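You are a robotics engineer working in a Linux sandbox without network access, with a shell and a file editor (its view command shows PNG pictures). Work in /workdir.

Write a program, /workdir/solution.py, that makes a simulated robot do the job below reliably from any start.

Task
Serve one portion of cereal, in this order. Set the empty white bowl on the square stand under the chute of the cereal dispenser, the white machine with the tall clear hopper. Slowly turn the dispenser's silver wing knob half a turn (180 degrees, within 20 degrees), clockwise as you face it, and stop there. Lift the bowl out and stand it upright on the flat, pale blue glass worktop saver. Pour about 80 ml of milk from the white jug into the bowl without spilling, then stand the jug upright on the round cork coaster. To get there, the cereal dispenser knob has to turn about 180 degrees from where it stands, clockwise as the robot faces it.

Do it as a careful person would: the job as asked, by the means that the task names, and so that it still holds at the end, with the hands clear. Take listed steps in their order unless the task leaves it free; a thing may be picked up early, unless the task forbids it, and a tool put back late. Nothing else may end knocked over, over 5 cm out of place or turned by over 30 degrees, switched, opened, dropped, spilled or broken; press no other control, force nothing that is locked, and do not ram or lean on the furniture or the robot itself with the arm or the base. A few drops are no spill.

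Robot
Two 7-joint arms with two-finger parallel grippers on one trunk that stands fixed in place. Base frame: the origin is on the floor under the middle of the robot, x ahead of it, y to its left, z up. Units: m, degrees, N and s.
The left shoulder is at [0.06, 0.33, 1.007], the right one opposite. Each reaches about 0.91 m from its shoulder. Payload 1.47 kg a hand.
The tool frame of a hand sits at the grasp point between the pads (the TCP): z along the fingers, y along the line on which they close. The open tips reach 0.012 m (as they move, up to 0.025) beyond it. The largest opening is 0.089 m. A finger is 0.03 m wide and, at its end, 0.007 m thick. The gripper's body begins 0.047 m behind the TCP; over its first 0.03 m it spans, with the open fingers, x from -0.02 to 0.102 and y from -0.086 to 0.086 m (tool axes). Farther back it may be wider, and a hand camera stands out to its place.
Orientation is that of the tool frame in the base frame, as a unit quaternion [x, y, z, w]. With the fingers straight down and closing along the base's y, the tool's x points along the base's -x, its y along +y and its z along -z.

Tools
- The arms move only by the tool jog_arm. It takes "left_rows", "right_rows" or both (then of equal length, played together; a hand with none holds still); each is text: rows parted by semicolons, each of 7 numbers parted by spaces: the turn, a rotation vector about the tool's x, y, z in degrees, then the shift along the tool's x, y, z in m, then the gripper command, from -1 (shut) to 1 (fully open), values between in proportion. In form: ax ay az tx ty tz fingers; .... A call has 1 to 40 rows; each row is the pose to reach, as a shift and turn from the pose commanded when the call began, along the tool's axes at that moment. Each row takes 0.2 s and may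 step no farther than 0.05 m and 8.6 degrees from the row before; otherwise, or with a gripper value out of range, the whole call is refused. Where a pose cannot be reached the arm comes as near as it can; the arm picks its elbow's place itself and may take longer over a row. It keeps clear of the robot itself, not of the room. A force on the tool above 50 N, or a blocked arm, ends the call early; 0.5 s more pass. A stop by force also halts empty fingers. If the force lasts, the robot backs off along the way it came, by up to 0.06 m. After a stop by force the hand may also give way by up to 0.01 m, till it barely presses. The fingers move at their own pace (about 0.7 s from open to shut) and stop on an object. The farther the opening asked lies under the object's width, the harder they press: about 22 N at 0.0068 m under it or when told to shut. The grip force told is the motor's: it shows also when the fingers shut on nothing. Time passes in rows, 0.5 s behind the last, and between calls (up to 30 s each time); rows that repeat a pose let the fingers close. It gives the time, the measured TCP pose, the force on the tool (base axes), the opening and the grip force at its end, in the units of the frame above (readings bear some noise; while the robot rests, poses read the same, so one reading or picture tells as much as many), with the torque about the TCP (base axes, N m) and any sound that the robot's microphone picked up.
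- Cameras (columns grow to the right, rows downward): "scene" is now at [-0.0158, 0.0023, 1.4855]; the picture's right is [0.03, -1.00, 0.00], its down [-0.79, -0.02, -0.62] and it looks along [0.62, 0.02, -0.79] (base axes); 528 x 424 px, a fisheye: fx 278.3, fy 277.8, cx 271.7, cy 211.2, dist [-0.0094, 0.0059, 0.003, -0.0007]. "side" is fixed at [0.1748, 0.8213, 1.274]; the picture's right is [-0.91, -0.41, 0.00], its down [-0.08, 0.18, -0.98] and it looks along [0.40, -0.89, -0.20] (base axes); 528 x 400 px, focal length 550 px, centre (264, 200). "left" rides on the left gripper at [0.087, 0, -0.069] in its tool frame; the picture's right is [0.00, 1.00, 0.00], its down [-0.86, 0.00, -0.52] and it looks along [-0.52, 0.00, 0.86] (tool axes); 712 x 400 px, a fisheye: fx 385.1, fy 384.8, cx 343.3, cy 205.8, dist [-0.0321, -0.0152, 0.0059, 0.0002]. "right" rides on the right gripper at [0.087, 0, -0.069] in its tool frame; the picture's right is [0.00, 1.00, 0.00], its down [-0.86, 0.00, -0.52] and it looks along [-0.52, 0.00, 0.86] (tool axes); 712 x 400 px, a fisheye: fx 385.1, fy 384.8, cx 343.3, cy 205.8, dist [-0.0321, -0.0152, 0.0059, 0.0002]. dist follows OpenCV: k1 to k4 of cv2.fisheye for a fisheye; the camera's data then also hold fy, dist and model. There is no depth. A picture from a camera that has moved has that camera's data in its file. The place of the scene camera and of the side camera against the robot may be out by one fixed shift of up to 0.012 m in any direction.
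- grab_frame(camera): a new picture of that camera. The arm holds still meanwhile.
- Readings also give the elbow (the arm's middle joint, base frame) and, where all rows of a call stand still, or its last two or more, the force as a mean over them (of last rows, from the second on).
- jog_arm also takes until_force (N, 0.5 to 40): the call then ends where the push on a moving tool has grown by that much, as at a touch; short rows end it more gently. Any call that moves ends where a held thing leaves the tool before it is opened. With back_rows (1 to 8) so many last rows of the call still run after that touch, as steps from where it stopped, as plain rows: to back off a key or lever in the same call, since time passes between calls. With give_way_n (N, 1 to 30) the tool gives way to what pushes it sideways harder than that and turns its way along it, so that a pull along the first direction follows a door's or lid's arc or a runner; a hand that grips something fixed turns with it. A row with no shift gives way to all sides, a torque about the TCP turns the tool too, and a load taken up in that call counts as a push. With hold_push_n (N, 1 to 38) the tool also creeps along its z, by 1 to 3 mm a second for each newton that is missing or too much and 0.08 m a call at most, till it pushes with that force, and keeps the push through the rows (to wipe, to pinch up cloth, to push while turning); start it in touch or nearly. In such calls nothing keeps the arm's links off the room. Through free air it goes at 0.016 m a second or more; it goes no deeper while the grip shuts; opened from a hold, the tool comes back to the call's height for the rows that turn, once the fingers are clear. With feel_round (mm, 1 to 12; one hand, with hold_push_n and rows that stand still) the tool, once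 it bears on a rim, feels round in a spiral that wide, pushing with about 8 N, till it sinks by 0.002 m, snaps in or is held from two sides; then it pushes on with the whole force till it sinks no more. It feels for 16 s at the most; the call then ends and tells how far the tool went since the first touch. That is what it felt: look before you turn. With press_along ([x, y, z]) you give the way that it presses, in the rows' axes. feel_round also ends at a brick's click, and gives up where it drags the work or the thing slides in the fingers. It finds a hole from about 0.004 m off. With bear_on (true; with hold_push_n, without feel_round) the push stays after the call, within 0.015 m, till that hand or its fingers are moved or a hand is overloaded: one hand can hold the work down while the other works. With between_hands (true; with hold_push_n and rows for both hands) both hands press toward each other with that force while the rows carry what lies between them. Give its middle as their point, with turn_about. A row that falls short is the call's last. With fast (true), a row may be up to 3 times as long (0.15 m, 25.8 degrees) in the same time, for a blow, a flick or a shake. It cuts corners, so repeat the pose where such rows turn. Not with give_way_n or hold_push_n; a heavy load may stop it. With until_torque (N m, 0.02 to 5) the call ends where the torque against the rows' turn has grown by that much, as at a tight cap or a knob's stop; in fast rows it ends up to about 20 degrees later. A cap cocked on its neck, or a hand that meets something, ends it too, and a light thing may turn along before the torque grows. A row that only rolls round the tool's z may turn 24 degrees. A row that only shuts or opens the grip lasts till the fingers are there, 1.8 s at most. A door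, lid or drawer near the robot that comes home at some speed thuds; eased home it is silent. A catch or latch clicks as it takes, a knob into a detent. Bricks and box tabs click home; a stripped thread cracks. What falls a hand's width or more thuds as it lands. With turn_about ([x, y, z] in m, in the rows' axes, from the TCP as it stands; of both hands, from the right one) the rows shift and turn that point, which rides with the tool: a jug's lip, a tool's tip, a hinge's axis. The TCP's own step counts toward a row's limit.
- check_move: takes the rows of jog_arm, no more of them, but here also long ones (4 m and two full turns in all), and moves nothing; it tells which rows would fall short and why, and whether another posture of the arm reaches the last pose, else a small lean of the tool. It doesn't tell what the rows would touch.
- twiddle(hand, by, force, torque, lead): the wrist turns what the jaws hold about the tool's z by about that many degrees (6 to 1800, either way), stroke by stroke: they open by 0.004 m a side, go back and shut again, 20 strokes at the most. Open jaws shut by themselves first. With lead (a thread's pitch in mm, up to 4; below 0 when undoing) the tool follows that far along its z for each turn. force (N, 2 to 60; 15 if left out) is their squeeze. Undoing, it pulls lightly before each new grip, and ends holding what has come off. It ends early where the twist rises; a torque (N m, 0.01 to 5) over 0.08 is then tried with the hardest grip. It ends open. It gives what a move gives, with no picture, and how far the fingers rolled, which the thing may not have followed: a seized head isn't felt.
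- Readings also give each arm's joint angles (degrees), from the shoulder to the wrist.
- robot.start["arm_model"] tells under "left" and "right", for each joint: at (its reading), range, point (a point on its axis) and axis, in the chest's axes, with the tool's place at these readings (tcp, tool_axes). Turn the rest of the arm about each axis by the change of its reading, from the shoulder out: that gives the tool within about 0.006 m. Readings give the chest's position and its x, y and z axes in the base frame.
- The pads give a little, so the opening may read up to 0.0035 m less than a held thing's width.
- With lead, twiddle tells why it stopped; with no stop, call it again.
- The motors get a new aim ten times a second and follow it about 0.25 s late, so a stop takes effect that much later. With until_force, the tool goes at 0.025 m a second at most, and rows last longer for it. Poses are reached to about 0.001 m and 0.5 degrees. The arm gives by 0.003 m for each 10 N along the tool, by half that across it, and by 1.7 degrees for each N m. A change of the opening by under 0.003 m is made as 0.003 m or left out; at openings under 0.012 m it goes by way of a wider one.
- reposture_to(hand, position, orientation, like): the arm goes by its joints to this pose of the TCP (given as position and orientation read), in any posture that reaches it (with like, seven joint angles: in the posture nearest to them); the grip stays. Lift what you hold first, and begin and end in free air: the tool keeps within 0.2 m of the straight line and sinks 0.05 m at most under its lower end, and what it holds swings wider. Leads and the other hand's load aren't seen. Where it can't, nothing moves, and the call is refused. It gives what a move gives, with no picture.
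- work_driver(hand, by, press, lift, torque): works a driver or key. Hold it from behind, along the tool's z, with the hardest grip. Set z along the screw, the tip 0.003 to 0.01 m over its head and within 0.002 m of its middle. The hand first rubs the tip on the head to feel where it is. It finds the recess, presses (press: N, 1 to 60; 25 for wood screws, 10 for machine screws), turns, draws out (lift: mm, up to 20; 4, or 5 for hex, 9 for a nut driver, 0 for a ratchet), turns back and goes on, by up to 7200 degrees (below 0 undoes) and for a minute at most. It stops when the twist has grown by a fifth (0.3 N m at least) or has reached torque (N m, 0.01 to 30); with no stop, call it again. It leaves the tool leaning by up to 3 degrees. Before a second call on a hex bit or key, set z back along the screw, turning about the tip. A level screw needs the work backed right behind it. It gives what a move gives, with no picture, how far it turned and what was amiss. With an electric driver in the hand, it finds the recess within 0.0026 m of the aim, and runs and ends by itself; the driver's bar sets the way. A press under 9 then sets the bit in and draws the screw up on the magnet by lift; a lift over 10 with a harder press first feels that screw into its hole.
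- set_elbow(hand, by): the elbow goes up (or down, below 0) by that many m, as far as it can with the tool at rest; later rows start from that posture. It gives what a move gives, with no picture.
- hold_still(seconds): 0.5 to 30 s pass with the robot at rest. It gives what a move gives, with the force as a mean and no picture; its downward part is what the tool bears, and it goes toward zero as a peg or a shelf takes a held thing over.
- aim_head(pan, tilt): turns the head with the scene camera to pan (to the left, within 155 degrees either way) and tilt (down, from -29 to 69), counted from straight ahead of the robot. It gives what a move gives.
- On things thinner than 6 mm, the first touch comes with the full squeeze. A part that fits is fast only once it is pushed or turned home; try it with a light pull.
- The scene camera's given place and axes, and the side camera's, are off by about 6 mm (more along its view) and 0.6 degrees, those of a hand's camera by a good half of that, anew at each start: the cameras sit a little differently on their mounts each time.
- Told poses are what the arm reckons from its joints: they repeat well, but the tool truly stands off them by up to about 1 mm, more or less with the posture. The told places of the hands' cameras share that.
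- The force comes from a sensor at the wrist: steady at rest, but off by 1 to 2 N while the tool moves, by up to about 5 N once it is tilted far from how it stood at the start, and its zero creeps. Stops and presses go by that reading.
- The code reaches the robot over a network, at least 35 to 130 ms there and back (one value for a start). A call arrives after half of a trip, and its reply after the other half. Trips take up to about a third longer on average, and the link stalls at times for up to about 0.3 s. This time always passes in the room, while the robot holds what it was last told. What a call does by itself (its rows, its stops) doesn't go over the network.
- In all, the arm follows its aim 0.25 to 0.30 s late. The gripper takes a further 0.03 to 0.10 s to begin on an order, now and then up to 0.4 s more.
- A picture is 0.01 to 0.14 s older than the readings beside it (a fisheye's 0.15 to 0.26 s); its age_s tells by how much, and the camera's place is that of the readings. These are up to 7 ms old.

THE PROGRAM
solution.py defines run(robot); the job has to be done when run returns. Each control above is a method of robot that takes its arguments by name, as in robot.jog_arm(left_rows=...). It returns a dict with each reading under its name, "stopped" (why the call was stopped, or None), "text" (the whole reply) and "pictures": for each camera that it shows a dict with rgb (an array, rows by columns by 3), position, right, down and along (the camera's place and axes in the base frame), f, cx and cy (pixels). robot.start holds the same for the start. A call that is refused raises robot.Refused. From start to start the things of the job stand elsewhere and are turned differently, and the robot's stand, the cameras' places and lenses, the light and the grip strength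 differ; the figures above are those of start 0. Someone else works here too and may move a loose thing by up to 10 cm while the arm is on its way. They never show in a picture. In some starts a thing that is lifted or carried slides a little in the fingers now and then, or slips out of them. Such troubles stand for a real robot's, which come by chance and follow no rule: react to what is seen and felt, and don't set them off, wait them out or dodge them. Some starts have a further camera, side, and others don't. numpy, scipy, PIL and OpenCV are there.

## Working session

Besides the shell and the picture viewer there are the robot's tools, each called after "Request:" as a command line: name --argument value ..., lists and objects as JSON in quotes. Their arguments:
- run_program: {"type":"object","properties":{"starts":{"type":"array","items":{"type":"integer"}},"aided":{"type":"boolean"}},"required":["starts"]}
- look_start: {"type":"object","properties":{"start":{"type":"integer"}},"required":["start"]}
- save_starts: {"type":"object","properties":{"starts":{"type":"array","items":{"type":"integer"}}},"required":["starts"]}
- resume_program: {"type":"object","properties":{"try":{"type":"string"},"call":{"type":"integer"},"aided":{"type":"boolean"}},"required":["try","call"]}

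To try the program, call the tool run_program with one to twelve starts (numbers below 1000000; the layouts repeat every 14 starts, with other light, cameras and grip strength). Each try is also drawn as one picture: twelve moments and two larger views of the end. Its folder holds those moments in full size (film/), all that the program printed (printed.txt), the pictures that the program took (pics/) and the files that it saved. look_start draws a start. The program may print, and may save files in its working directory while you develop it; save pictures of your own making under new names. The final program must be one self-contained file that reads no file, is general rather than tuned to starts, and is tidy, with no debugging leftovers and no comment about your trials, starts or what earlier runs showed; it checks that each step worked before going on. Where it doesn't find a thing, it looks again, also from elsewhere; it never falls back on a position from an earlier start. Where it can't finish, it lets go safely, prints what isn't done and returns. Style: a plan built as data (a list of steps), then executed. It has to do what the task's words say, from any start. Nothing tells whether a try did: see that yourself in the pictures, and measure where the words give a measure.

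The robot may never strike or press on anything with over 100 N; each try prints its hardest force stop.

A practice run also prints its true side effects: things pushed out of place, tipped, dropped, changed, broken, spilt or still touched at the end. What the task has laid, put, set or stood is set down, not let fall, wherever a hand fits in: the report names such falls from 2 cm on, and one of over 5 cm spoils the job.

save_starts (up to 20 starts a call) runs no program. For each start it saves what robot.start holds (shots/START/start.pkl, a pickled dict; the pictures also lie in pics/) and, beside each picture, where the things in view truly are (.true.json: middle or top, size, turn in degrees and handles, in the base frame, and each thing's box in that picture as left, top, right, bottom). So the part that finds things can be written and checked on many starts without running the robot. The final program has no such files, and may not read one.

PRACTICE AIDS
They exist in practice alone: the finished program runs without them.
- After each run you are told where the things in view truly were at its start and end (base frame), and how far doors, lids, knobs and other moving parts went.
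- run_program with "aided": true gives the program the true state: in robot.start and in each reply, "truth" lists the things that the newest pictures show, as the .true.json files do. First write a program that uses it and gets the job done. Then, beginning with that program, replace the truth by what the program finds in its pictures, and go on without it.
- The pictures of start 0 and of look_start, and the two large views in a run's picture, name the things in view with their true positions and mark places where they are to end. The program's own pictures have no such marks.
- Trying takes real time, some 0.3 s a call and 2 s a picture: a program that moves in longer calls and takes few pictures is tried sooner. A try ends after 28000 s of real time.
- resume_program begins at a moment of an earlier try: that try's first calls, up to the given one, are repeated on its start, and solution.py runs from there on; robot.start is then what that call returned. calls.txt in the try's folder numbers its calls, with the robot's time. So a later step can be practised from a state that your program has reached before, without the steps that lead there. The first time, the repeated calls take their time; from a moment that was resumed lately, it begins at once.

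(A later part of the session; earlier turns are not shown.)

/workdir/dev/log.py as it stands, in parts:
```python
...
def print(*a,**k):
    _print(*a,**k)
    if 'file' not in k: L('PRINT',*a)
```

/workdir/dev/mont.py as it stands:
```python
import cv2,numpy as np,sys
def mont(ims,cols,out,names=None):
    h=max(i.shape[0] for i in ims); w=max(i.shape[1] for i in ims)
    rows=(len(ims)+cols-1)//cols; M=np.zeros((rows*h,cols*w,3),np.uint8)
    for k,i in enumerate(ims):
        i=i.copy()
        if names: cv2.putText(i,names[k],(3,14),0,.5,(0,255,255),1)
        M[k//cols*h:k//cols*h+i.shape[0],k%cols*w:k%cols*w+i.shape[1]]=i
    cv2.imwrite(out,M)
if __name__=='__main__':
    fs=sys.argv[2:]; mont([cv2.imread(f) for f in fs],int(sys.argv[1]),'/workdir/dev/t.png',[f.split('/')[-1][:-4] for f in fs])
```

```bash
cd /workdir && cut -c1-190 runs/008_start0/log.txt | grep -v "spot \(saver\|coaster\)" | sed -n '60,330p'
```

```text
[72]    #45 jog l [0.754, 0.326, 0.955] q [-14, 25, 12, 101, 74, 26, -65] F [0.2, -2.2, 2.9] w 0.0076  
[74]    #46 jog l [0.754, 0.328, 0.974] q [-14, 24, 11, 101, 70, 27, -60] F [0.8, -1.0, -2.4] w 0.0076  
[74]  #47 left hold bowl ['0.73/0.53', '0.78/0.49'] err(-0,-3,-2) tilt 3.7 true 2 grip [71.0, 7.0, 51.0]
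[74]  #47 left spot dispenser False sup0.34 seen0.46 n9 err(1,-1,-1,0d) [0.706, 0.019, 0.904]
[74]  #48 scene spot dispenser True sup0.98 seen1.00 n1 err(1,-1,-1,0d) [0.706, 0.019, 0.904]
[74]  #48 scene spot jug True sup0.92 seen0.76 n1 err(0,1,-2,-1d) [0.631, -0.483, 0.908]
[74] WAY left bowl c10 g2.4 eNone (-32,37,up)>(-61,33,up) yaw50 q[-14, 24, 11, 101, 70, 27, -60]
[79]    #49 jog l [0.695, 0.162, 0.98] q [-11, 21, 18, 104, 69, 42, -73] F [1.3, -0.7, -2.4] w 0.0072  
[79]  #50 left hold bowl ['0.82/0.46', '0.81/0.46'] err(-2,-5,-3) tilt 1.0 true 2 grip [72.0, 6.0, 53.0]
[79]  #50 left spot dispenser True sup0.96 seen0.47 n1 err(1,0,0,0d) [0.706, 0.02, 0.905]
[82]    #51 jog l [0.744, 0.08, 0.983] q [-1, 32, 18, 89, 61, 35, -62] F [1.0, -0.7, -2.3] w 0.0072  
[82]  #52 left hold bowl ['0.91/0.24', '0.91/0.24'] err(-1,-5,-2) tilt 0.1 true 1 grip [72.0, 6.0, 53.0]
[84]    #53 jog l [0.743, 0.079, 0.977] q [-1, 32, 18, 90, 62, 34, -63] F [1.3, -0.8, -2.3] w 0.0072  
[86]    #54 jog l [0.743, 0.079, 0.967] q [-1, 33, 19, 90, 62, 34, -64] F [1.0, -0.8, -1.6] w 0.0076 stopped in row 6 (left hand): the force on the tool changed by as much as was asked; the 
[86]    #55 jog l [0.743, 0.079, 0.967] q [-1, 33, 19, 90, 62, 34, -64] F [1.3, -0.9, 0.2] w 0.0232  
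[89]    #56 jog l [0.722, 0.116, 0.996] q [-6, 26, 18, 96, 63, 38, -65] F [1.1, -1.0, 0.0] w 0.0232  
[91]    #57 jog l [0.698, 0.158, 1.064] q [-10, 16, 16, 98, 60, 47, -60] F [1.3, -0.5, -0.2] w 0.0232  
[93]    #58 rep l [0.359, 0.55, 1.2] q [-30, -45, -15, 132, 23, 60, -50] F [0.8, -1.1, 0.1] w 0.0232  
[93]  #59 scene spot dispenser True sup0.96 seen0.63 n1 err(1,0,0,0d) [0.706, 0.02, 0.905]
[93]  #59 scene spot bowl True sup0.93 seen0.44 n1 err(-2,-4,-0) [0.701, 0.02, 0.916]
[93]  #59 scene spot jug True sup0.93 seen0.76 n1 err(0,1,-2,-1d) [0.631, -0.483, 0.908]
[93] STEP set the bowl on the stand True
[93]  #60 scene spot dispenser True sup0.96 seen0.63 n1 err(1,0,0,0d) [0.706, 0.02, 0.905]
[93]  #60 scene spot bowl True sup0.93 seen0.46 n1 err(-2,-4,-0) [0.701, 0.02, 0.916]
[93]  #60 scene spot jug True sup0.92 seen0.74 n1 err(0,1,-2,-1d) [0.631, -0.483, 0.908]
[95]    #61 jog l [0.36, 0.55, 1.2] q [-30, -45, -15, 132, 22, 60, -50] F [0.6, -0.7, 0.3] w 0.036  
[97]    #62 rep l [0.446, 0.48, 1.121] q [-5, -34, -9, 132, -18, 56, 6] F [-0.1, -0.3, 0.1] w 0.036  
[99]    #63 rep l [0.537, 0.317, 1.115] q [19, -23, -2, 132, -59, 52, 63] F [-0.2, -0.4, -0.4] w 0.036  
[101]    #64 rep l [0.508, 0.02, 1.109] q [44, -12, 4, 132, -101, 48, 120] F [1.1, -1.1, 0.1] w 0.036  
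[101]  #65 left spot dispenser False sup0.66 seen0.38 n9 err(1,0,0,0d) [0.706, 0.02, 0.905]
[101]  #65 left spot bowl True sup0.98 seen0.44 n1 err(-2,-4,-0) [0.701, 0.02, 0.916]
[101] WING_ANGLE -1.0 
[104]    #66 jog l [0.578, 0.02, 1.065] q [41, 4, 3, 128, -124, 58, 142] F [0.9, -0.8, 0.4] w 0.036  
[104]  #67 left spot dispenser False sup0.32 seen0.62 n9 err(1,0,0,0d) [0.706, 0.02, 0.905]
[104]  #67 left spot bowl True sup0.98 seen0.31 n1 err(-2,-4,-0) [0.701, 0.02, 0.916]
[104] WING_ANGLE 0.0 
[106]    #68 jog l [0.579, 0.021, 1.064] q [41, 4, 3, 128, -125, 57, 142] F [0.9, -1.5, 0.1] w 0.036  
[109]    #69 jog l [0.638, 0.02, 1.065] q [38, 12, 1, 118, -128, 54, 143] F [0.6, -1.0, 0.0] w 0.036  
[110]    #70 jog l [0.638, 0.019, 1.065] q [38, 12, 1, 118, -128, 54, 143] F [0.5, -1.1, 0.0] w 0.012  
[117]    #71 jog l [0.638, 0.018, 1.064] q [41, 12, -2, 118, -128, 53, 53] F [1.2, -4.0, 0.3] w 0.012  
[124]    #72 jog l [0.638, 0.02, 1.063] q [49, 12, -10, 118, -128, 52, -36] F [0.7, -0.2, -2.5] w 0.012  
[127]    #74 jog l [0.638, 0.019, 1.065] q [49, 12, -10, 118, -128, 52, -36] F [1.0, -1.2, 0.2] w 0.0355  
[130]    #75 jog l [0.557, 0.019, 1.065] q [53, 1, -6, 131, -122, 60, -38] F [0.9, -0.9, 0.0] w 0.0355  
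[132]    #76 rep l [0.493, 0.46, 1.075] q [11, -22, -10, 131, -50, 60, -44] F [-0.2, -0.3, -0.2] w 0.0355  
[134]    #77 rep l [0.36, 0.551, 1.2] q [-31, -45, -15, 132, 23, 60, -50] F [0.5, -1.0, 0.1] w 0.0355  
[134]  #78 scene spot dispenser True sup0.96 seen0.61 n1 err(2,0,0,0d) [0.706, 0.02, 0.905]
[134]  #78 scene spot bowl True sup0.91 seen0.34 n1 err(-1,-4,-0) [0.701, 0.02, 0.916]
[134]  #78 scene spot jug True sup0.93 seen0.76 n1 err(0,1,-2,-1d) [0.631, -0.483, 0.908]
[134] STEP turn the knob half a turn True
[134]  #79 scene spot dispenser True sup0.96 seen0.61 n1 err(2,0,0,0d) [0.706, 0.02, 0.905]
[134]  #79 scene spot bowl True sup0.92 seen0.39 n1 err(-1,-4,-0) [0.701, 0.02, 0.916]
[134]  #79 scene spot jug True sup0.93 seen0.76 n1 err(0,1,-2,-1d) [0.631, -0.483, 0.908]
[134] WAY right bowl c25 g2.4 eNone (-18,37,up)>(-46,37,up) yaw-158 q[-65, -62, 84, 110, 32, 38, 72]
[138]    #80 jog r [0.36, -0.55, 1.2] q [-30, -45, -15, 131, 22, 60, -50] F [0.5, 0.3, 0.0] w 0.0223  
[140]    #81 rep r [0.485, -0.29, 1.298] q [-47, -53, 34, 121, 26, 49, 11] F [0.2, 0.4, 0.5] w 0.0223  
[142]    #82 rep r [0.572, -0.007, 1.064] q [-65, -62, 84, 110, 32, 39, 72] F [0.3, 0.4, 0.4] w 0.0223  
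[142]  #83 right spot bowl True sup0.99 seen0.55 n1 err(-1,-4,-0) [0.701, 0.02, 0.916]
[142]  #83 right spot dispenser True sup0.98 seen0.65 n1 err(-0,-1,1,-0d) [0.704, 0.019, 0.906]
[144]    #84 jog r [0.619, -0.023, 0.998] q [-74, -63, 94, 110, 36, 28, 71] F [0.5, 0.7, 0.1] w 0.0223  
[144]  #85 right spot bowl True sup0.99 seen0.56 n1 err(-1,0,-1) [0.701, 0.024, 0.916]
[144]  #85 right spot dispenser True sup0.96 seen0.46 n1 err(-1,-1,1,-0d) [0.703, 0.019, 0.906]
[148]    #86 jog r [0.656, -0.03, 0.967] q [-83, -64, 100, 105, 38, 25, 70] F [0.3, 0.8, -0.2] w 0.0223  
[149]    #87 jog r [0.656, -0.029, 0.968] q [-83, -64, 100, 105, 38, 25, 70] F [0.9, 1.9, 2.3] w 0.0065  
[151]    #88 jog r [0.656, -0.03, 0.978] q [-82, -64, 99, 104, 36, 27, 71] F [-0.2, -0.3, -5.2] w 0.0065  
[151]  #89 right hold bowl ['0.98/0.31', '0.99/0.30'] err(3,2,-1) tilt 1.1 true 1 grip [71.0, -6.0, 52.0]
[151]  #90 scene spot dispenser False sup0.58 seen0.25 n9 err(-2,-1,1,-0d) [0.703, 0.019, 0.906]
[151]  #90 scene spot jug True sup0.91 seen0.76 n1 err(0,1,-2,-1d) [0.631, -0.483, 0.908]
[151] WAY right bowl c21 g2.4 eNone (-18,37,up)>(-46,35,up) yaw-158 q[-82, -64, 99, 104, 36, 27, 71]
[155]    #91 jog r [0.635, -0.223, 0.978] q [-85, -71, 90, 116, 36, 37, 81] F [0.2, 0.4, -3.0] w 0.0065  
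[155]  #92 right hold bowl ['0.99/0.50', '0.87/0.54'] err(2,-0,-2) tilt 1.4 true 1 grip [68.0, -5.0, 54.0]
[160]    #93 jog r [0.633, -0.333, 0.98] q [-91, -62, 91, 125, 38, 25, 68] F [0.2, 0.2, -2.9] w 0.0065  
[160]  #94 right hold bowl ['0.99/0.50', '0.99/0.50'] err(1,-0,-2) tilt 0.2 true 0 grip [68.0, -4.0, 54.0]
[162]    #95 jog r [0.633, -0.333, 0.971] q [-91, -62, 92, 125, 38, 24, 69] F [0.2, 0.5, -2.5] w 0.0065  
[164]    #96 jog r [0.634, -0.333, 0.962] q [-92, -62, 93, 125, 39, 22, 69] F [0.4, 0.7, -1.9] w 0.0065 stopped in row 6 (right hand): the force on the tool changed by as much as was asked; 
[165]    #97 jog r [0.634, -0.333, 0.962] q [-92, -62, 93, 125, 39, 22, 69] F [0.3, 0.3, 0.0] w 0.0228  
[167]    #98 jog r [0.606, -0.303, 0.991] q [-83, -64, 86, 128, 37, 29, 71] F [0.4, 0.4, 0.1] w 0.0228  
[170]    #99 jog r [0.574, -0.269, 1.065] q [-74, -66, 74, 125, 31, 42, 72] F [0.3, 0.4, 0.0] w 0.0228  
[172]    #100 rep r [0.458, -0.383, 1.255] q [-51, -55, 29, 128, 26, 50, 11] F [0.3, 0.8, 0.1] w 0.0228  
[174]    #101 rep r [0.36, -0.55, 1.2] q [-31, -45, -15, 132, 23, 60, -50] F [0.4, 0.4, -0.1] w 0.0228  
[174]  #102 scene spot dispenser True sup0.98 seen1.00 n1 err(-2,-1,1,-0d) [0.703, 0.019, 0.906]
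[174]  #102 scene spot bowl True sup0.96 seen0.83 n1 err(1,0,-0) [0.699, -0.311, 0.909]
[174]  #102 scene spot jug True sup0.93 seen0.76 n1 err(0,1,-2,-1d) [0.631, -0.483, 0.908]
[174] STEP stand the bowl on the saver True
[174]  #103 scene spot dispenser True sup0.98 seen1.00 n1 err(-2,-1,1,-0d) [0.703, 0.019, 0.906]
[174]  #103 scene spot bowl True sup0.96 seen0.83 n1 err(1,0,-0) [0.699, -0.311, 0.909]
[174]  #103 scene spot jug True sup0.93 seen0.76 n1 err(0,1,-2,-1d) [0.631, -0.483, 0.908]
[174] WAY right jug c19 g0.0 e90 (24,15,up)>(65,15,up) yaw30 q[-11, -13, -35, 136, 83, 61, -122]
[180]    #104 jog r [0.36, -0.55, 1.2] q [-31, -44, -15, 131, 23, 60, -51] F [0.3, 0.4, -0.1] w 0.0888  
[182]    #105 rep r [0.504, -0.54, 1.064] q [-12, -12, -34, 136, 83, 62, -122] F [0.4, 0.2, 0.5] w 0.0888  
[182]  #106 right spot jug True sup0.95 seen1.00 n1 err(0,1,-2,-1d) [0.631, -0.483, 0.908]
[182]  #106 right spot dispenser True sup0.97 seen1.00 n1 err(-2,-1,1,-0d) [0.703, 0.019, 0.906]
[185]    #107 jog r [0.557, -0.517, 0.986] q [-8, 2, -32, 135, 99, 63, -136] F [0.5, 0.3, 0.4] w 0.0888  
[185]  #108 right spot jug True sup0.84 seen0.90 n21 err(-0,0,-1,-0d) [0.63, -0.484, 0.909]
[185]  #108 right spot dispenser True sup0.96 seen0.88 n1 err(-2,-1,1,-0d) [0.703, 0.019, 0.906]
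[190]    #109 jog r [0.626, -0.485, 0.964] q [-5, 13, -28, 126, 108, 61, -136] F [0.4, 0.2, 0.0] w 0.0888  
[192]    #110 jog r [0.627, -0.485, 0.965] q [-5, 13, -27, 126, 108, 61, -136] F [0.4, 0.2, 0.4] w 0.072  
[194]    #111 jog r [0.627, -0.485, 0.98] q [-5, 11, -27, 126, 107, 59, -134] F [0.8, 0.3, -3.3] w 0.072  
[194]  #112 right hold jug ['0.89/0.59', '0.89/0.59'] err(0,0,-2,-0d) tilt 0.5 true 0 grip [-3.0, -2.0, 56.0]
[194]  #112 right spot bowl True sup0.88 seen0.66 n1 err(1,0,-0) [0.699, -0.311, 0.909]
[194] WAY right jug c19 g0.0 e90 (25,15,up)>(65,15,up) yaw30 q[-5, 11, -27, 126, 107, 59, -134]
[199]    #113 jog r [0.695, -0.457, 0.985] q [-5, 23, -25, 110, 103, 67, -128] F [-0.6, -0.7, 2.9] w 0.0725  
[200]  #115 right hold jug ['0.29/0.60', '0.27/0.56'] err(10,5,19,12d) tilt 0.5 true 3 grip [-3.0, -2.0, 56.0]
[200] MILK_LEVEL 0.07950000000000007 
[201]  #117 right hold jug ['0.32/0.59', '0.31/0.55'] err(10,5,19,12d) tilt 0.5 true 3 grip [-3.0, -2.0, 56.0]
[201] MILK_LEVEL 0.07900000000000007 
[201] MEASURE_MILK 237.74421351323537 
[201]  #118 right spot bowl True sup0.86 seen0.55 n9 err(-0,0,-2) [0.698, -0.311, 0.908]
[205]    #119 jog r [0.695, -0.429, 1.011] q [5, 14, -25, 112, 92, 44, -134] F [0.4, 0.2, -3.3] w 0.0725  
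[205]  #120 right hold jug ['0.32/0.60', '0.36/0.59'] err(10,-8,18,12d) tilt 23.5 true 23 grip [-3.0, -2.0, 56.0]
[205]  #120 right spot bowl True sup0.98 seen0.58 n1 err(-0,1,-2) [0.698, -0.31, 0.907]
[211]    #121 jog r [0.694, -0.407, 1.026] q [13, 9, -22, 114, 79, 22, -135] F [0.3, 0.4, -3.5] w 0.0725  
[211]  #122 right hold jug ['0.24/0.62', '0.27/0.59'] err(9,-20,23,11d) tilt 45.8 true 45 grip [-3.0, -2.0, 56.0]
[213]    #123 jog r [0.696, -0.404, 1.028] q [15, 9, -22, 115, 77, 18, -136] F [0.6, 0.3, -3.4] w 0.0725  
[215]  #125 right hold jug ['0.29/0.61', '0.30/0.59'] err(10,-21,23,11d) tilt 49.8 true 49 grip [-3.0, -2.0, 56.0]
[220]    #126 jog r [0.695, -0.456, 0.985] q [-4, 24, -27, 110, 104, 68, -128] F [-1.0, 0.5, 3.2] w 0.0725  
[220] TIP_JUG 49.8044986077973 (90, 30.00842298664817, 49.7514927531825)
[221]  #128 right hold jug ['0.30/0.60', '0.30/0.55'] err(9,5,19,12d) tilt 0.4 true 3 grip [-3.0, -2.0, 56.0]
[221] MILK_LEVEL 0.07900000000000007 
[222]  #130 right hold jug ['0.27/0.60', '0.27/0.56'] err(9,5,19,12d) tilt 0.4 true 3 grip [-3.0, -2.0, 56.0]
[222] MILK_LEVEL 0.07950000000000007 
[222] MEASURE_MILK 237.74421351323537 
[222]  #131 right spot bowl True sup0.82 seen0.54 n9 err(0,1,-2) [0.698, -0.31, 0.908]
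[226]    #132 jog r [0.695, -0.423, 1.012] q [9, 13, -27, 113, 90, 39, -135] F [0.6, 0.2, -3.3] w 0.0725  
[226]  #133 right hold jug ['0.33/0.61', '0.31/0.59'] err(8,-11,18,12d) tilt 28.3 true 27 grip [-3.0, -2.0, 56.0]
[226]  #133 right spot bowl True sup0.99 seen0.55 n1 err(-0,0,-2) [0.698, -0.311, 0.908]
[232]    #134 jog r [0.694, -0.404, 1.028] q [17, 9, -24, 115, 76, 18, -136] F [0.5, 0.4, -3.5] w 0.0725  
[232]  #135 right hold jug ['0.29/0.62', '0.29/0.63'] err(9,-22,24,10d) tilt 50.3 true 49 grip [-3.0, -2.0, 56.0]
[234]    #136 jog r [0.696, -0.402, 1.029] q [18, 9, -24, 115, 74, 14, -135] F [0.7, 0.4, -3.4] w 0.0725  
[237]  #138 right hold jug ['0.22/0.62', '0.29/0.61'] err(9,-23,25,10d) tilt 54.1 true 53 grip [-3.0, -2.0, 56.0]
[241]    #139 jog r [0.695, -0.455, 0.985] q [-5, 24, -25, 110, 103, 67, -128] F [-0.7, 0.6, 3.3] w 0.0725  
[241] TIP_JUG 54.14969040496355 (90, np.float64(34.50842298664817), np.float64(54.2514927531825))
[242]  #141 right hold jug ['0.27/0.60', '0.29/0.56'] err(9,4,19,11d) tilt 0.2 true 3 grip [-3.0, -2.0, 56.0]
[242] MILK_LEVEL 0.07925000000000007 
[244]  #143 right hold jug ['0.25/0.59', '0.31/0.56'] err(8,4,19,11d) tilt 0.2 true 3 grip [-3.0, -2.0, 56.0]
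[244] MILK_LEVEL 0.07925000000000007 
[244] MEASURE_MILK 237.74421351323537 
[244]  #144 right spot bowl True sup0.83 seen0.54 n9 err(-0,1,-2) [0.698, -0.31, 0.908]
[248]    #145 jog r [0.695, -0.423, 1.012] q [7, 12, -25, 113, 90, 39, -135] F [0.5, 0.4, -3.3] w 0.0725  
[248]  #146 right hold jug ['0.28/0.60', '0.30/0.57'] err(8,-11,19,12d) tilt 28.3 true 27 grip [-3.0, -2.0, 56.0]
[248]  #146 right spot bowl True sup0.99 seen0.55 n1 err(-0,0,-2) [0.698, -0.311, 0.907]
[254]    #147 jog r [0.695, -0.404, 1.028] q [16, 9, -22, 115, 76, 17, -135] F [0.5, 0.3, -3.1] w 0.0725  
[254]  #148 right hold jug ['0.25/0.62', '0.28/0.60'] err(9,-22,24,10d) tilt 50.5 true 49 grip [-3.0, -2.0, 56.0]
[256]    #149 jog r [0.695, -0.402, 1.03] q [17, 8, -22, 116, 74, 14, -135] F [0.3, 0.3, -3.3] w 0.0725  
[258]  #151 right hold jug ['0.22/0.61', '0.31/0.61'] err(8,-24,26,9d) tilt 54.2 true 53 grip [-3.0, -2.0, 56.0]
[263]    #152 jog r [0.695, -0.455, 0.984] q [-3, 24, -28, 110, 104, 68, -129] F [0.7, -0.1, 4.0] w 0.0725  
[263] TIP_JUG 54.20458750221352 (90, np.float64(34.50842298664817), np.float64(54.2514927531825))
[264]  #154 right hold jug ['0.30/0.60', '0.30/0.56'] err(9,3,19,12d) tilt 0.8 true 2 grip [-3.0, -2.0, 56.0]
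[264] MILK_LEVEL 0.07950000000000007 
[265]  #156 right hold jug ['0.28/0.61', '0.27/0.58'] err(9,3,19,12d) tilt 0.8 true 2 grip [-3.0, -2.0, 56.0]
[265] MILK_LEVEL 0.08000000000000007 
[265] MEASURE_MILK 239.9191895585089 
[265]  #157 right hold jug ['0.27/0.60', '0.27/0.57'] err(9,3,19,12d) tilt 0.8 true 2 grip [-3.0, -2.0, 56.0]
[265]  #157 right spot bowl True sup0.83 seen0.55 n9 err(0,0,-2) [0.698, -0.311, 0.907]
[265] WAY right jug c18 g0.0 e90 (35,14,up)>(65,15,up) yaw30 q[-3, 24, -28, 110, 104, 68, -129]
[270]    #158 jog r [0.695, -0.455, 0.984] q [-3, 24, -28, 110, 104, 68, -128] F [-1.2, 0.3, 8.5] w 0.0725  
[271]  #160 right hold jug ['0.25/0.60', '0.31/0.59'] err(9,4,18,11d) tilt 0.4 true 2 grip [-3.0, -2.0, 56.0]
[271] MILK_LEVEL 0.08000000000000007 
[272]  #162 right hold jug ['0.25/0.60', '0.28/0.57'] err(9,4,18,11d) tilt 0.4 true 2 grip [-3.0, -2.0, 56.0]
[272] MILK_LEVEL 0.07975000000000007 
[272] MEASURE_MILK 239.9191895585089 
[272]  #163 right spot bowl True sup0.87 seen0.53 n9 err(0,1,-2) [0.698, -0.31, 0.908]
[276]    #164 jog r [0.695, -0.43, 1.004] q [8, 15, -28, 112, 93, 45, -133] F [0.5, 0.4, -3.2] w 0.072  
[278]    #165 jog r [0.695, -0.455, 0.984] q [-3, 24, -27, 110, 104, 68, -129] F [-1.0, 1.5, 3.3] w 0.072  
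[278] PRINT pour the milk: the right arm fell short of its goal
[279]    #166 jog r [0.696, -0.455, 0.984] q [-3, 24, -27, 110, 104, 68, -128] F [1.0, 1.2, 0.2] w 0.072 stopped in row 2 (right hand): the force on the tool changed by as much as was asked;
[280]    #167 jog r [0.695, -0.456, 0.984] q [-4, 24, -27, 110, 103, 68, -128] F [0.5, 0.4, 0.3] w 0.0888  
[284]    #168 jog r [0.632, -0.5, 1.004] q [-8, 17, -31, 116, 96, 74, -128] F [0.7, 0.4, 0.3] w 0.0888  
[286]    #169 jog r [0.585, -0.535, 1.066] q [-11, 8, -35, 117, 87, 77, -121] F [0.6, 0.3, 0.2] w 0.0888  
[288]    #170 rep r [0.36, -0.55, 1.201] q [-30, -45, -15, 131, 23, 60, -50] F [0.0, 0.4, 0.1] w 0.0888  
[288]  #171 scene spot dispenser True sup0.98 seen1.00 n1 err(-2,-1,1,-0d) [0.703, 0.019, 0.906]
[288]  #171 scene spot bowl True sup0.96 seen0.83 n1 err(0,1,-2) [0.698, -0.31, 0.908]
[288]  #171 scene spot jug True sup0.88 seen0.90 n1 err(1,-2,-1,4d) [0.691, -0.458, 0.909]
[288] WAY right jug c19 g2.0 e90 (38,15,up)>(73,15,up) yaw30 q[15, 20, -68, 114, 93, 92, -122]
[292]    #172 jog r [0.36, -0.55, 1.2] q [-30, -44, -15, 131, 23, 60, -50] F [0.5, 0.3, 0.0] w 0.0888  
[294]    #173 rep r [0.581, -0.543, 1.065] q [12, 18, -65, 114, 92, 90, -122] F [0.5, 0.7, 0.2] w 0.0888  
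[294]  #174 right spot jug True sup0.90 seen0.96 n1 err(-0,1,-1,1d) [0.69, -0.455, 0.909]
[294]  #174 right spot dispenser True sup0.96 seen1.00 n1 err(-2,-1,1,-0d) [0.703, 0.019, 0.906]
[297]    #175 jog r [0.623, -0.501, 0.986] q [14, 24, -57, 119, 103, 83, -129] F [0.4, 0.1, 0.2] w 0.0888  
[297]  #176 right spot jug True sup0.85 seen0.96 n21 err(-0,0,-1,-1d) [0.69, -0.456, 0.909]
[297]  #176 right spot dispenser True sup0.96 seen1.00 n1 err(-2,-1,1,-0d) [0.703, 0.019, 0.906]
[303]    #177 jog r [0.686, -0.458, 0.964] q [17, 31, -52, 114, 113, 77, -128] F [0.5, 0.3, 0.2] w 0.0888  
[305]    #178 jog r [0.686, -0.458, 0.964] q [17, 31, -52, 114, 113, 77, -128] F [0.6, 0.4, 0.3] w 0.0703  
[306]    #179 jog r [0.686, -0.458, 0.981] q [18, 29, -53, 113, 111, 76, -126] F [0.7, 0.3, -3.3] w 0.0703  
[306]  #180 right hold jug ['0.72/0.60', '0.72/0.60'] err(1,-0,-2,0d) tilt 0.2 true 0 grip [-4.0, -3.0, 56.0]
[306]  #180 right spot bowl True sup0.87 seen0.56 n1 err(0,0,-2) [0.698, -0.311, 0.908]
[306] WAY right jug c16 g2.0 e90 (34,15,up)>(73,15,up) yaw30 q[18, 29, -53, 113, 111, 76, -126]
[311]    #181 jog r [0.694, -0.456, 0.981] q [11, 36, -51, 105, 108, 88, -125] F [0.6, 0.3, -3.0] w 0.0703  
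[312]  #183 right hold jug ['0.70/0.60', '0.71/0.60'] err(1,0,-1,-0d) tilt 0.4 true 1 grip [-4.0, -3.0, 56.0]
[312] MILK_LEVEL 0.050250000000000045 
[313]  #185 right hold jug ['0.72/0.60', '0.72/0.60'] err(1,0,-1,-0d) tilt 0.4 true 1 grip [-4.0, -3.0, 56.0]
[313] MILK_LEVEL 0.050250000000000045 
[313] MEASURE_MILK 138.01256935077524 
[313] STEP pour the milk True
[313]  #186 right hold jug ['0.72/0.60', '0.72/0.60'] err(1,0,-1,-0d) tilt 0.3 true 1 grip [-4.0, -3.0, 56.0]
[313]  #187 scene spot dispenser True sup0.98 seen1.00 n1 err(-2,-1,1,-0d) [0.703, 0.019, 0.906]
[313]  #187 scene spot bowl True sup0.96 seen0.83 n1 err(0,0,-2) [0.698, -0.311, 0.908]
[313] WAY right jug c5 g2.0 eNone (43,15,up)>(73,15,up) yaw30 q[11, 36, -51, 105, 108, 88, -125]
[318]    #188 jog r [0.488, -0.336, 0.982] q [22, 11, -58, 129, 73, 98, -140] F [0.5, 0.1, -3.3] w 0.0703  
[318]  #189 right hold jug ['0.75/0.61', '0.75/0.61'] err(0,1,-1,-0d) tilt 0.6 true 0 grip [-4.0, -3.0, 56.0]
[322]    #191 jog r [0.482, -0.228, 0.982] q [32, -5, -48, 142, 78, 76, -138] F [0.7, 0.1, -3.1] w 0.0703  
[322]  #192 right hold jug ['0.83/0.55', '0.84/0.55'] err(1,1,-2,-0d) tilt 0.6 true 1 grip [-4.0, -3.0, 56.0]
[323]    #193 jog r [0.482, -0.227, 0.974] q [32, -3, -49, 142, 79, 78, -138] F [0.7, 0.1, -3.2] w 0.0703  
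[325]    #194 jog r [0.482, -0.227, 0.966] q [32, -2, -48, 142, 80, 77, -140] F [0.5, 0.0, -2.7] w 0.0703 stopped in row 5 (right hand): the force on the tool changed by as much as was asked
[326]    #195 jog r [0.482, -0.227, 0.966] q [32, -2, -48, 142, 80, 77, -140] F [0.7, 0.3, 0.0] w 0.0888  
[329]    #196 jog r [0.458, -0.301, 0.987] q [24, -4, -54, 140, 68, 85, -137] F [0.6, 0.3, 0.2] w 0.0888  
[331]    #197 jog r [0.441, -0.357, 1.065] q [19, -14, -56, 132, 58, 90, -125] F [0.8, 0.2, 0.2] w 0.0888  
[334]    #198 rep r [0.36, -0.55, 1.2] q [-31, -45, -15, 131, 22, 60, -50] F [0.2, 0.0, 0.0] w 0.0888  
[334]  #199 scene spot dispenser True sup0.98 seen1.00 n1 err(-2,-1,1,-0d) [0.703, 0.019, 0.906]
[334]  #199 scene spot bowl True sup0.92 seen0.83 n1 err(0,0,-2) [0.698, -0.311, 0.908]
[334]  #199 scene spot jug True sup0.95 seen0.85 n1 err(1,-0,-0,1d) [0.484, -0.223, 0.911]
[334] STEP stand the jug on the coaster True
[334] PRINT done: knob turned by 180 degrees, 100 ml of milk poured
```

View /workdir/runs/008_start0/film.png

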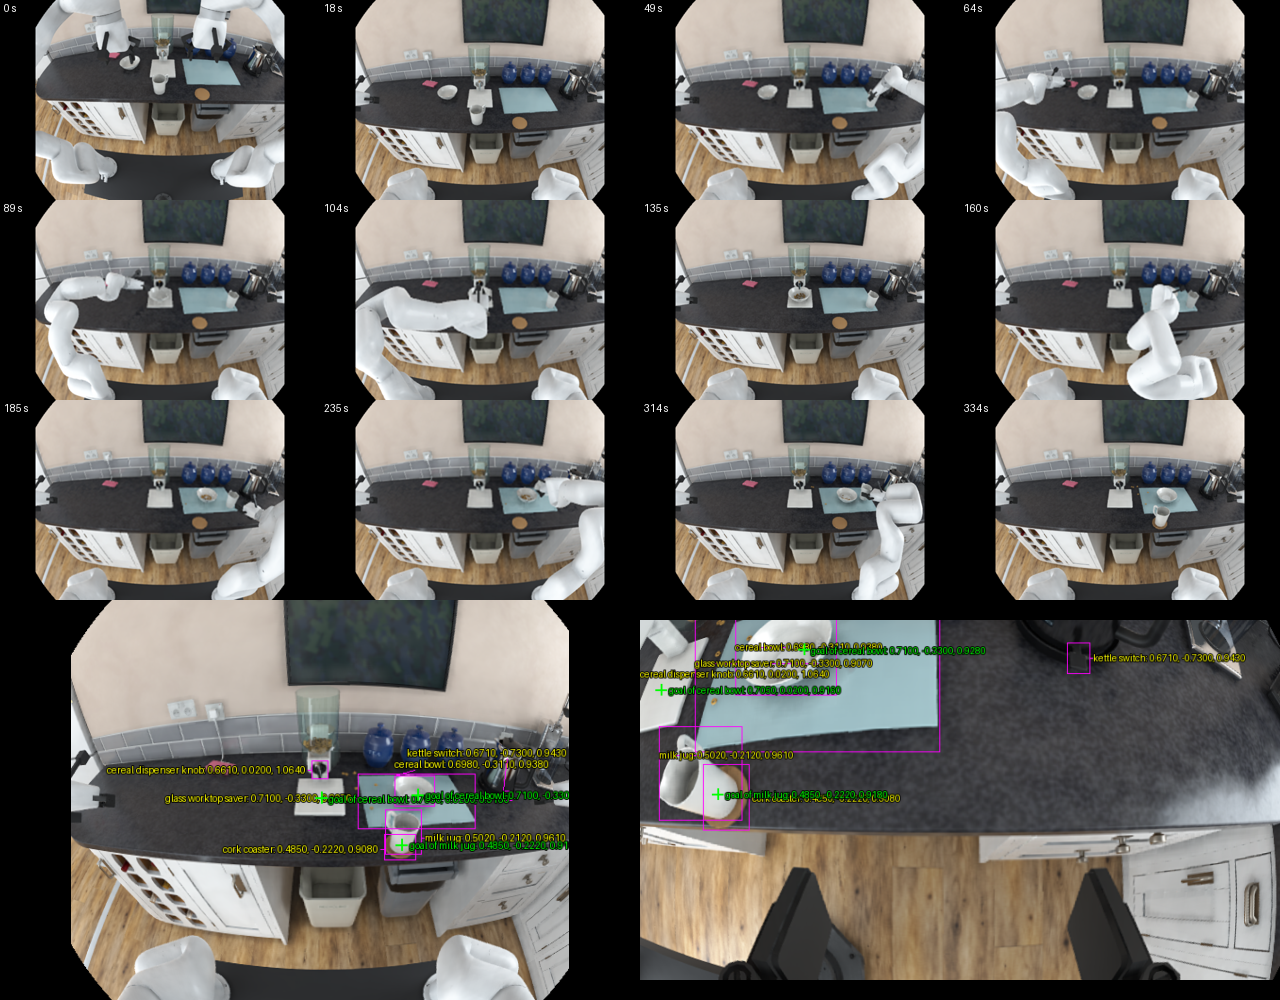

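```bash
cd /workdir && ls runs/008_start0/pics | grep png | tr '\n' ' '; cat dev/m.sh; head -c 1500 runs/008_start0/calls.txt
```

```text
000_left.png 000_right.png 000_scene.png 000_side.png 007_left.png 013_right.png 014_scene.png 015_scene.png 016_right.png 017_scene.png 022_right.png 024_right.png 029_right.png 030_scene.png 033_right.png 035_right.png 044_scene.png 045_scene.png 048_left.png 051_left.png 056_left.png 057_scene.png 059_left.png 062_left.png 070_scene.png 071_scene.png 077_left.png 079_left.png 095_scene.png 096_scene.png 101_right.png 103_right.png 108_right.png 109_scene.png 111_right.png 114_right.png 123_scene.png 124_scene.png 127_right.png 130_right.png 134_right.png 138_right.png 140_right.png 141_right.png 143_right.png 146_right.png 149_right.png 152_right.png 155_right.png 156_right.png 158_right.png 160_right.png 164_right.png 167_right.png 169_right.png 170_right.png 173_right.png 175_right.png 178_right.png 182_right.png 184_right.png 185_right.png 188_right.png 190_right.png 191_right.png 200_scene.png 203_right.png 205_right.png 210_right.png 213_right.png 215_right.png 216_right.png 217_scene.png 219_right.png 220_scene.png 222_right.png 229_scene.png #!/bin/bash
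# usage: m.sh cols scale files
c=$1; s=$2; shift; shift
python3 /workdir/dev/mont.py $c "$@" && python3 -c "
import cv2; i=cv2.imread('/workdir/dev/t.png'); cv2.imwrite('/workdir/dev/t.png',cv2.resize(i,None,fx=$s,fy=$s,interpolation=cv2.INTER_AREA))"
1 1.2 s aim_head
2 3.0 s reposture_to
3 4.8 s reposture_to
4 5.7 s jog_arm
5 6.6 s jog_arm
6 6.7 s grab_frame
7 8.6 s reposture_to
8 10.4 s reposture_to
9 11.3 s jog_arm
10 12.2 s jog_arm
11 12.3 s grab_frame
12 12.5 s grab_frame
13 17.6 s grab_frame
14 17.8 s grab_frame
15 17.9 s grab_frame
16 20.1 s jog_arm
17 22.0 s reposture_to
18 24.6 s reposture_to
19 24.7 s grab_frame
20 27.9 s jog_arm
21 28.0 s grab_frame
22 32.4 s jog_arm
23 34.2 s jog_arm
24 36.3 s jog_arm
25 36.4 s grab_frame
26 37.5 s grab_frame
27 43.9 s jog_arm
28 44.0 s grab_frame
29 47.4 s jog_arm
30 47.5 s grab_frame
31 49.3 s jog_arm
32 51.0 s jog_arm
33 52.0 s jog_arm
34 54.9 s jog_arm
35 56.8 s jog_arm
36 59.1 s reposture_to
37 59.2 s grab_frame
38 59.4 s grab_frame
39 62.5 s jog_arm
40 64.3 s reposture_to
41 64.5 s grab_frame
42 66.8 s jog_arm
43 66.9 s grab_frame
44 71.0 s jog_arm
45 72.2 s jog_arm
46 74.3 s jog_arm
47 74.4 s grab_frame
48 75.1 s grab_frame
49 78.9 s jog_arm
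50 79.0 s grab_frame
51 82.2 s jog_arm
52 82.3 s grab_frame
53 83.7 s jog_arm
54 85.5 s jog_arm
55 86.5 s jog_arm
56 88.8 s jog_arm
57 91.1 s jog_arm
58 93.2 s reposture_to
59 93.3 s grab_frame
60 93.5 s grab_frame
61 94.8 s jog_arm
62 96.7 s reposture_to
63 98.7 s reposture_to
64 100.8 s reposture_to
65 101.0 s grab_frame
66 103.9 s jog_arm
67 104.0 s grab_frame
68 105.5 s jog_arm
69 109.2 s jog_arm
70 110.5 s jog_arm
71 117.1 s jog_arm
72 124.0 s jog_arm
73 125.6 s hold_still
74 126.9 s jog_arm
75 129.6 s jog_arm
76 132.0 s repostu
```

```bash
cd /workdir/runs/008_start0/pics && ../../../dev/m.sh 2 1 101_right.png 103_right.png 108_right.png 111_right.png 096_scene.png 109_scene.png
```

```text
(no output)
```

View /workdir/dev/t.png

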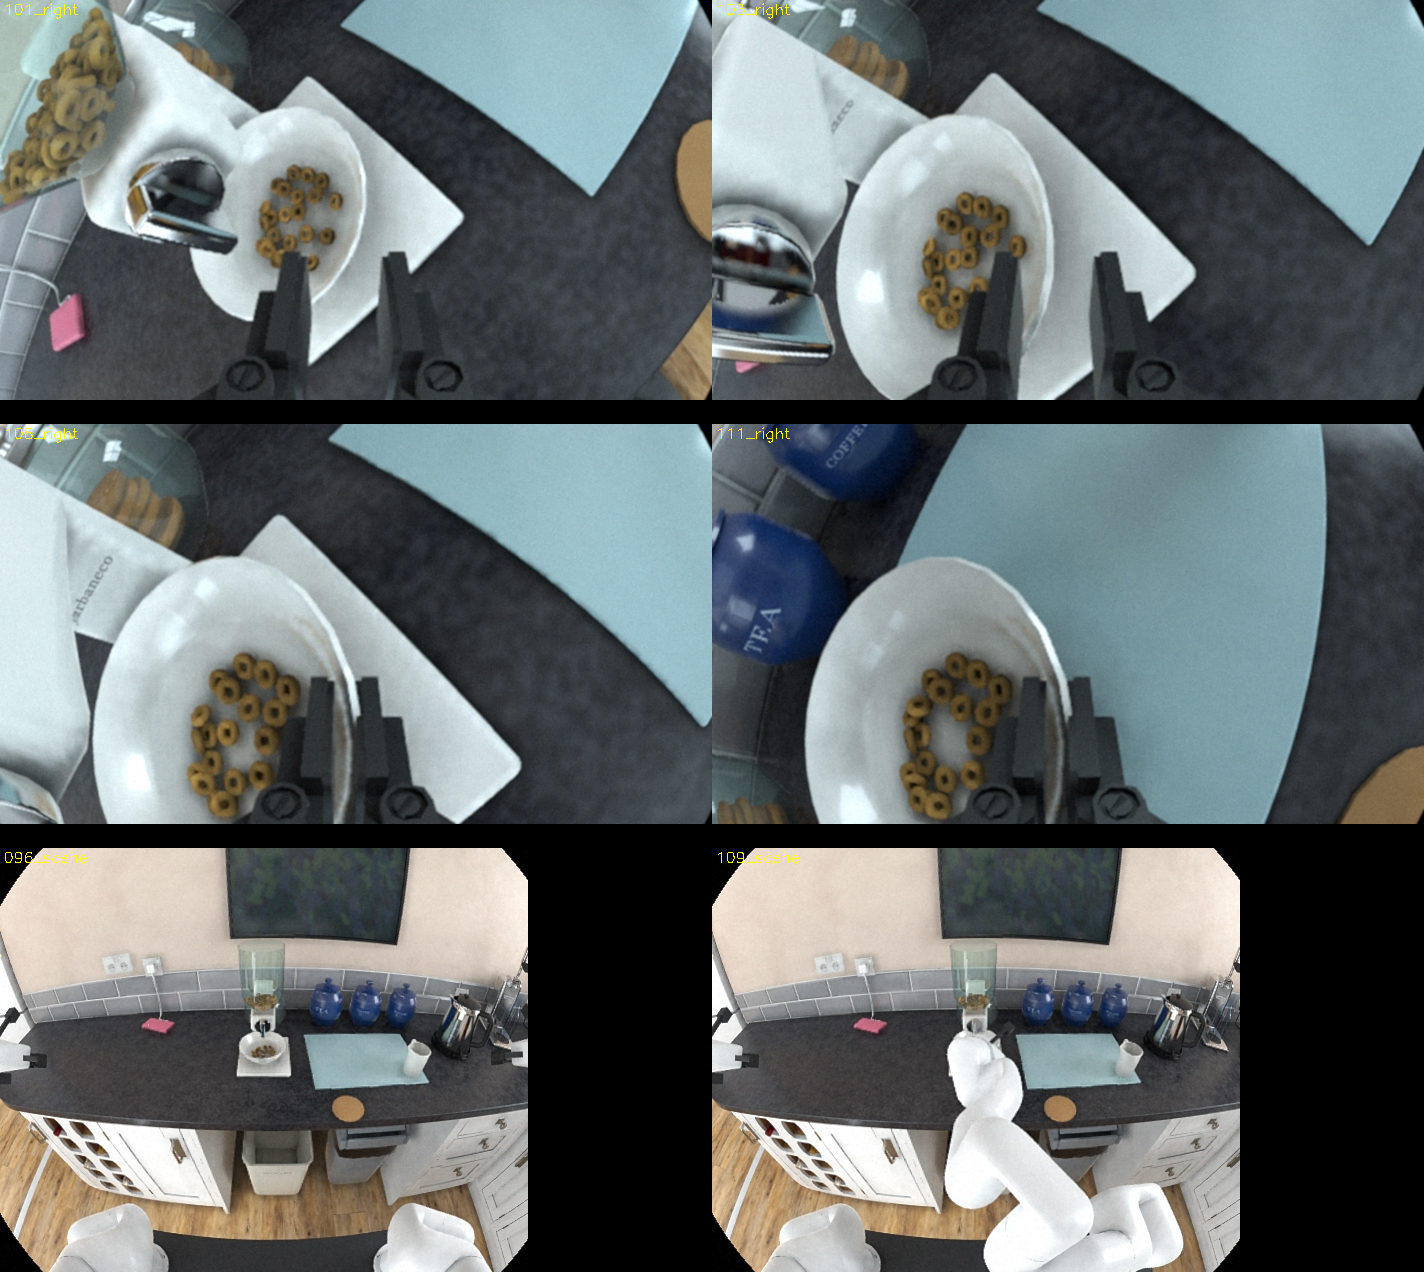

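```bash
cd /workdir/runs/008_start0/pics && ../../../dev/m.sh 3 0.72 134_right.png 138_right.png 143_right.png 146_right.png 149_right.png 152_right.png 160_right.png 164_right.png 169_right.png 188_right.png 203_right.png 213_right.png
```

```text
(no output)
```

View /workdir/dev/t.png

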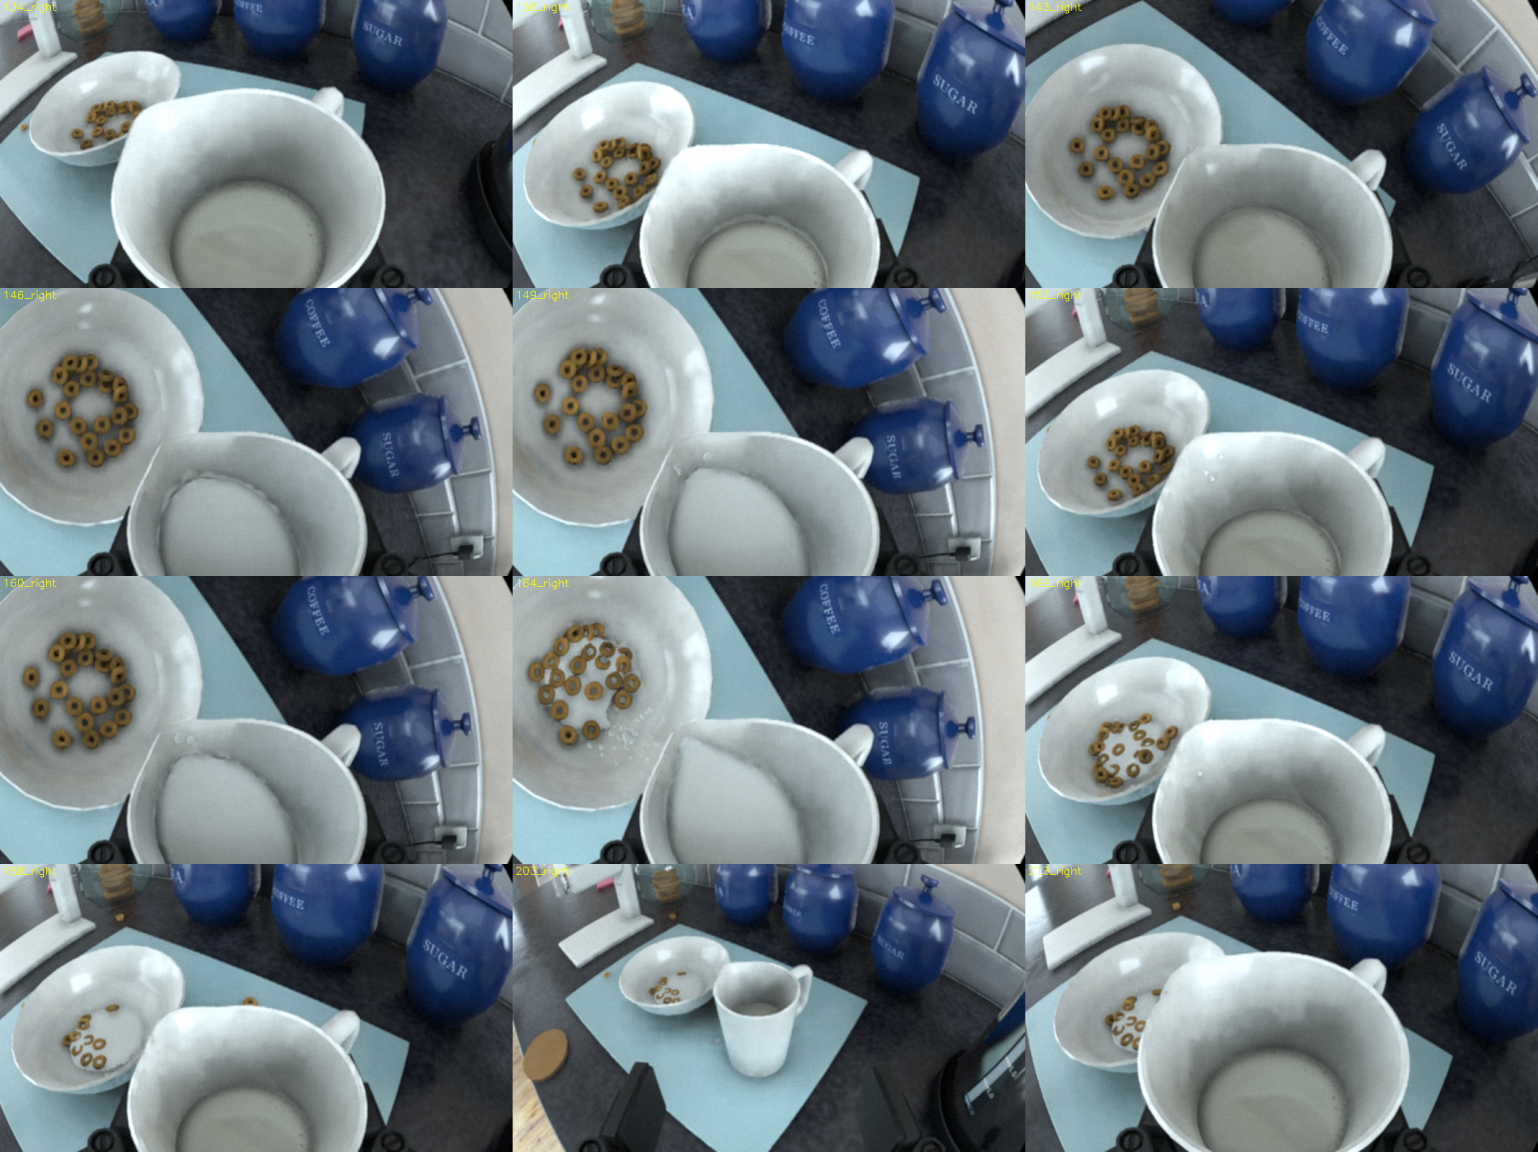

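```bash
cd /workdir/runs/008_start0/pics && ../../../dev/m.sh 3 0.72 114_right.png 127_right.png 130_right.png 173_right.png 175_right.png 178_right.png 182_right.png 184_right.png 190_right.png; python3 - <<'E'
import json
print(json.load(open('114_right.json')))
E
ls /workdir/runs/008_start0 /workdir/runs/008_start0/film; ls | grep true | head -3
```

```text
{'position': [0.5905, -0.3556, 1.0802], 'right': [-0.8353, -0.3364, -0.435], 'down': [-0.2374, 0.9342, -0.2664], 'along': [0.4959, -0.1193, -0.8601], 'f': 385.1, 'cx': 343.3, 'cy': 205.8, 'fy': 384.8, 'dist': [-0.0321, -0.0152, 0.0059, 0.0002], 'model': 'fisheye', 'age_s': 0.203}
/workdir/runs/008_start0:
calls.txt
film
film.png
log.txt
pics
printed.txt
solution.py

/workdir/runs/008_start0/film:
00_0s.png
01_18s.png
02_49s.png
03_64s.png
04_89s.png
05_104s.png
06_135s.png
07_160s.png
08_185s.png
09_235s.png
10_314s.png
11_334s.png
```

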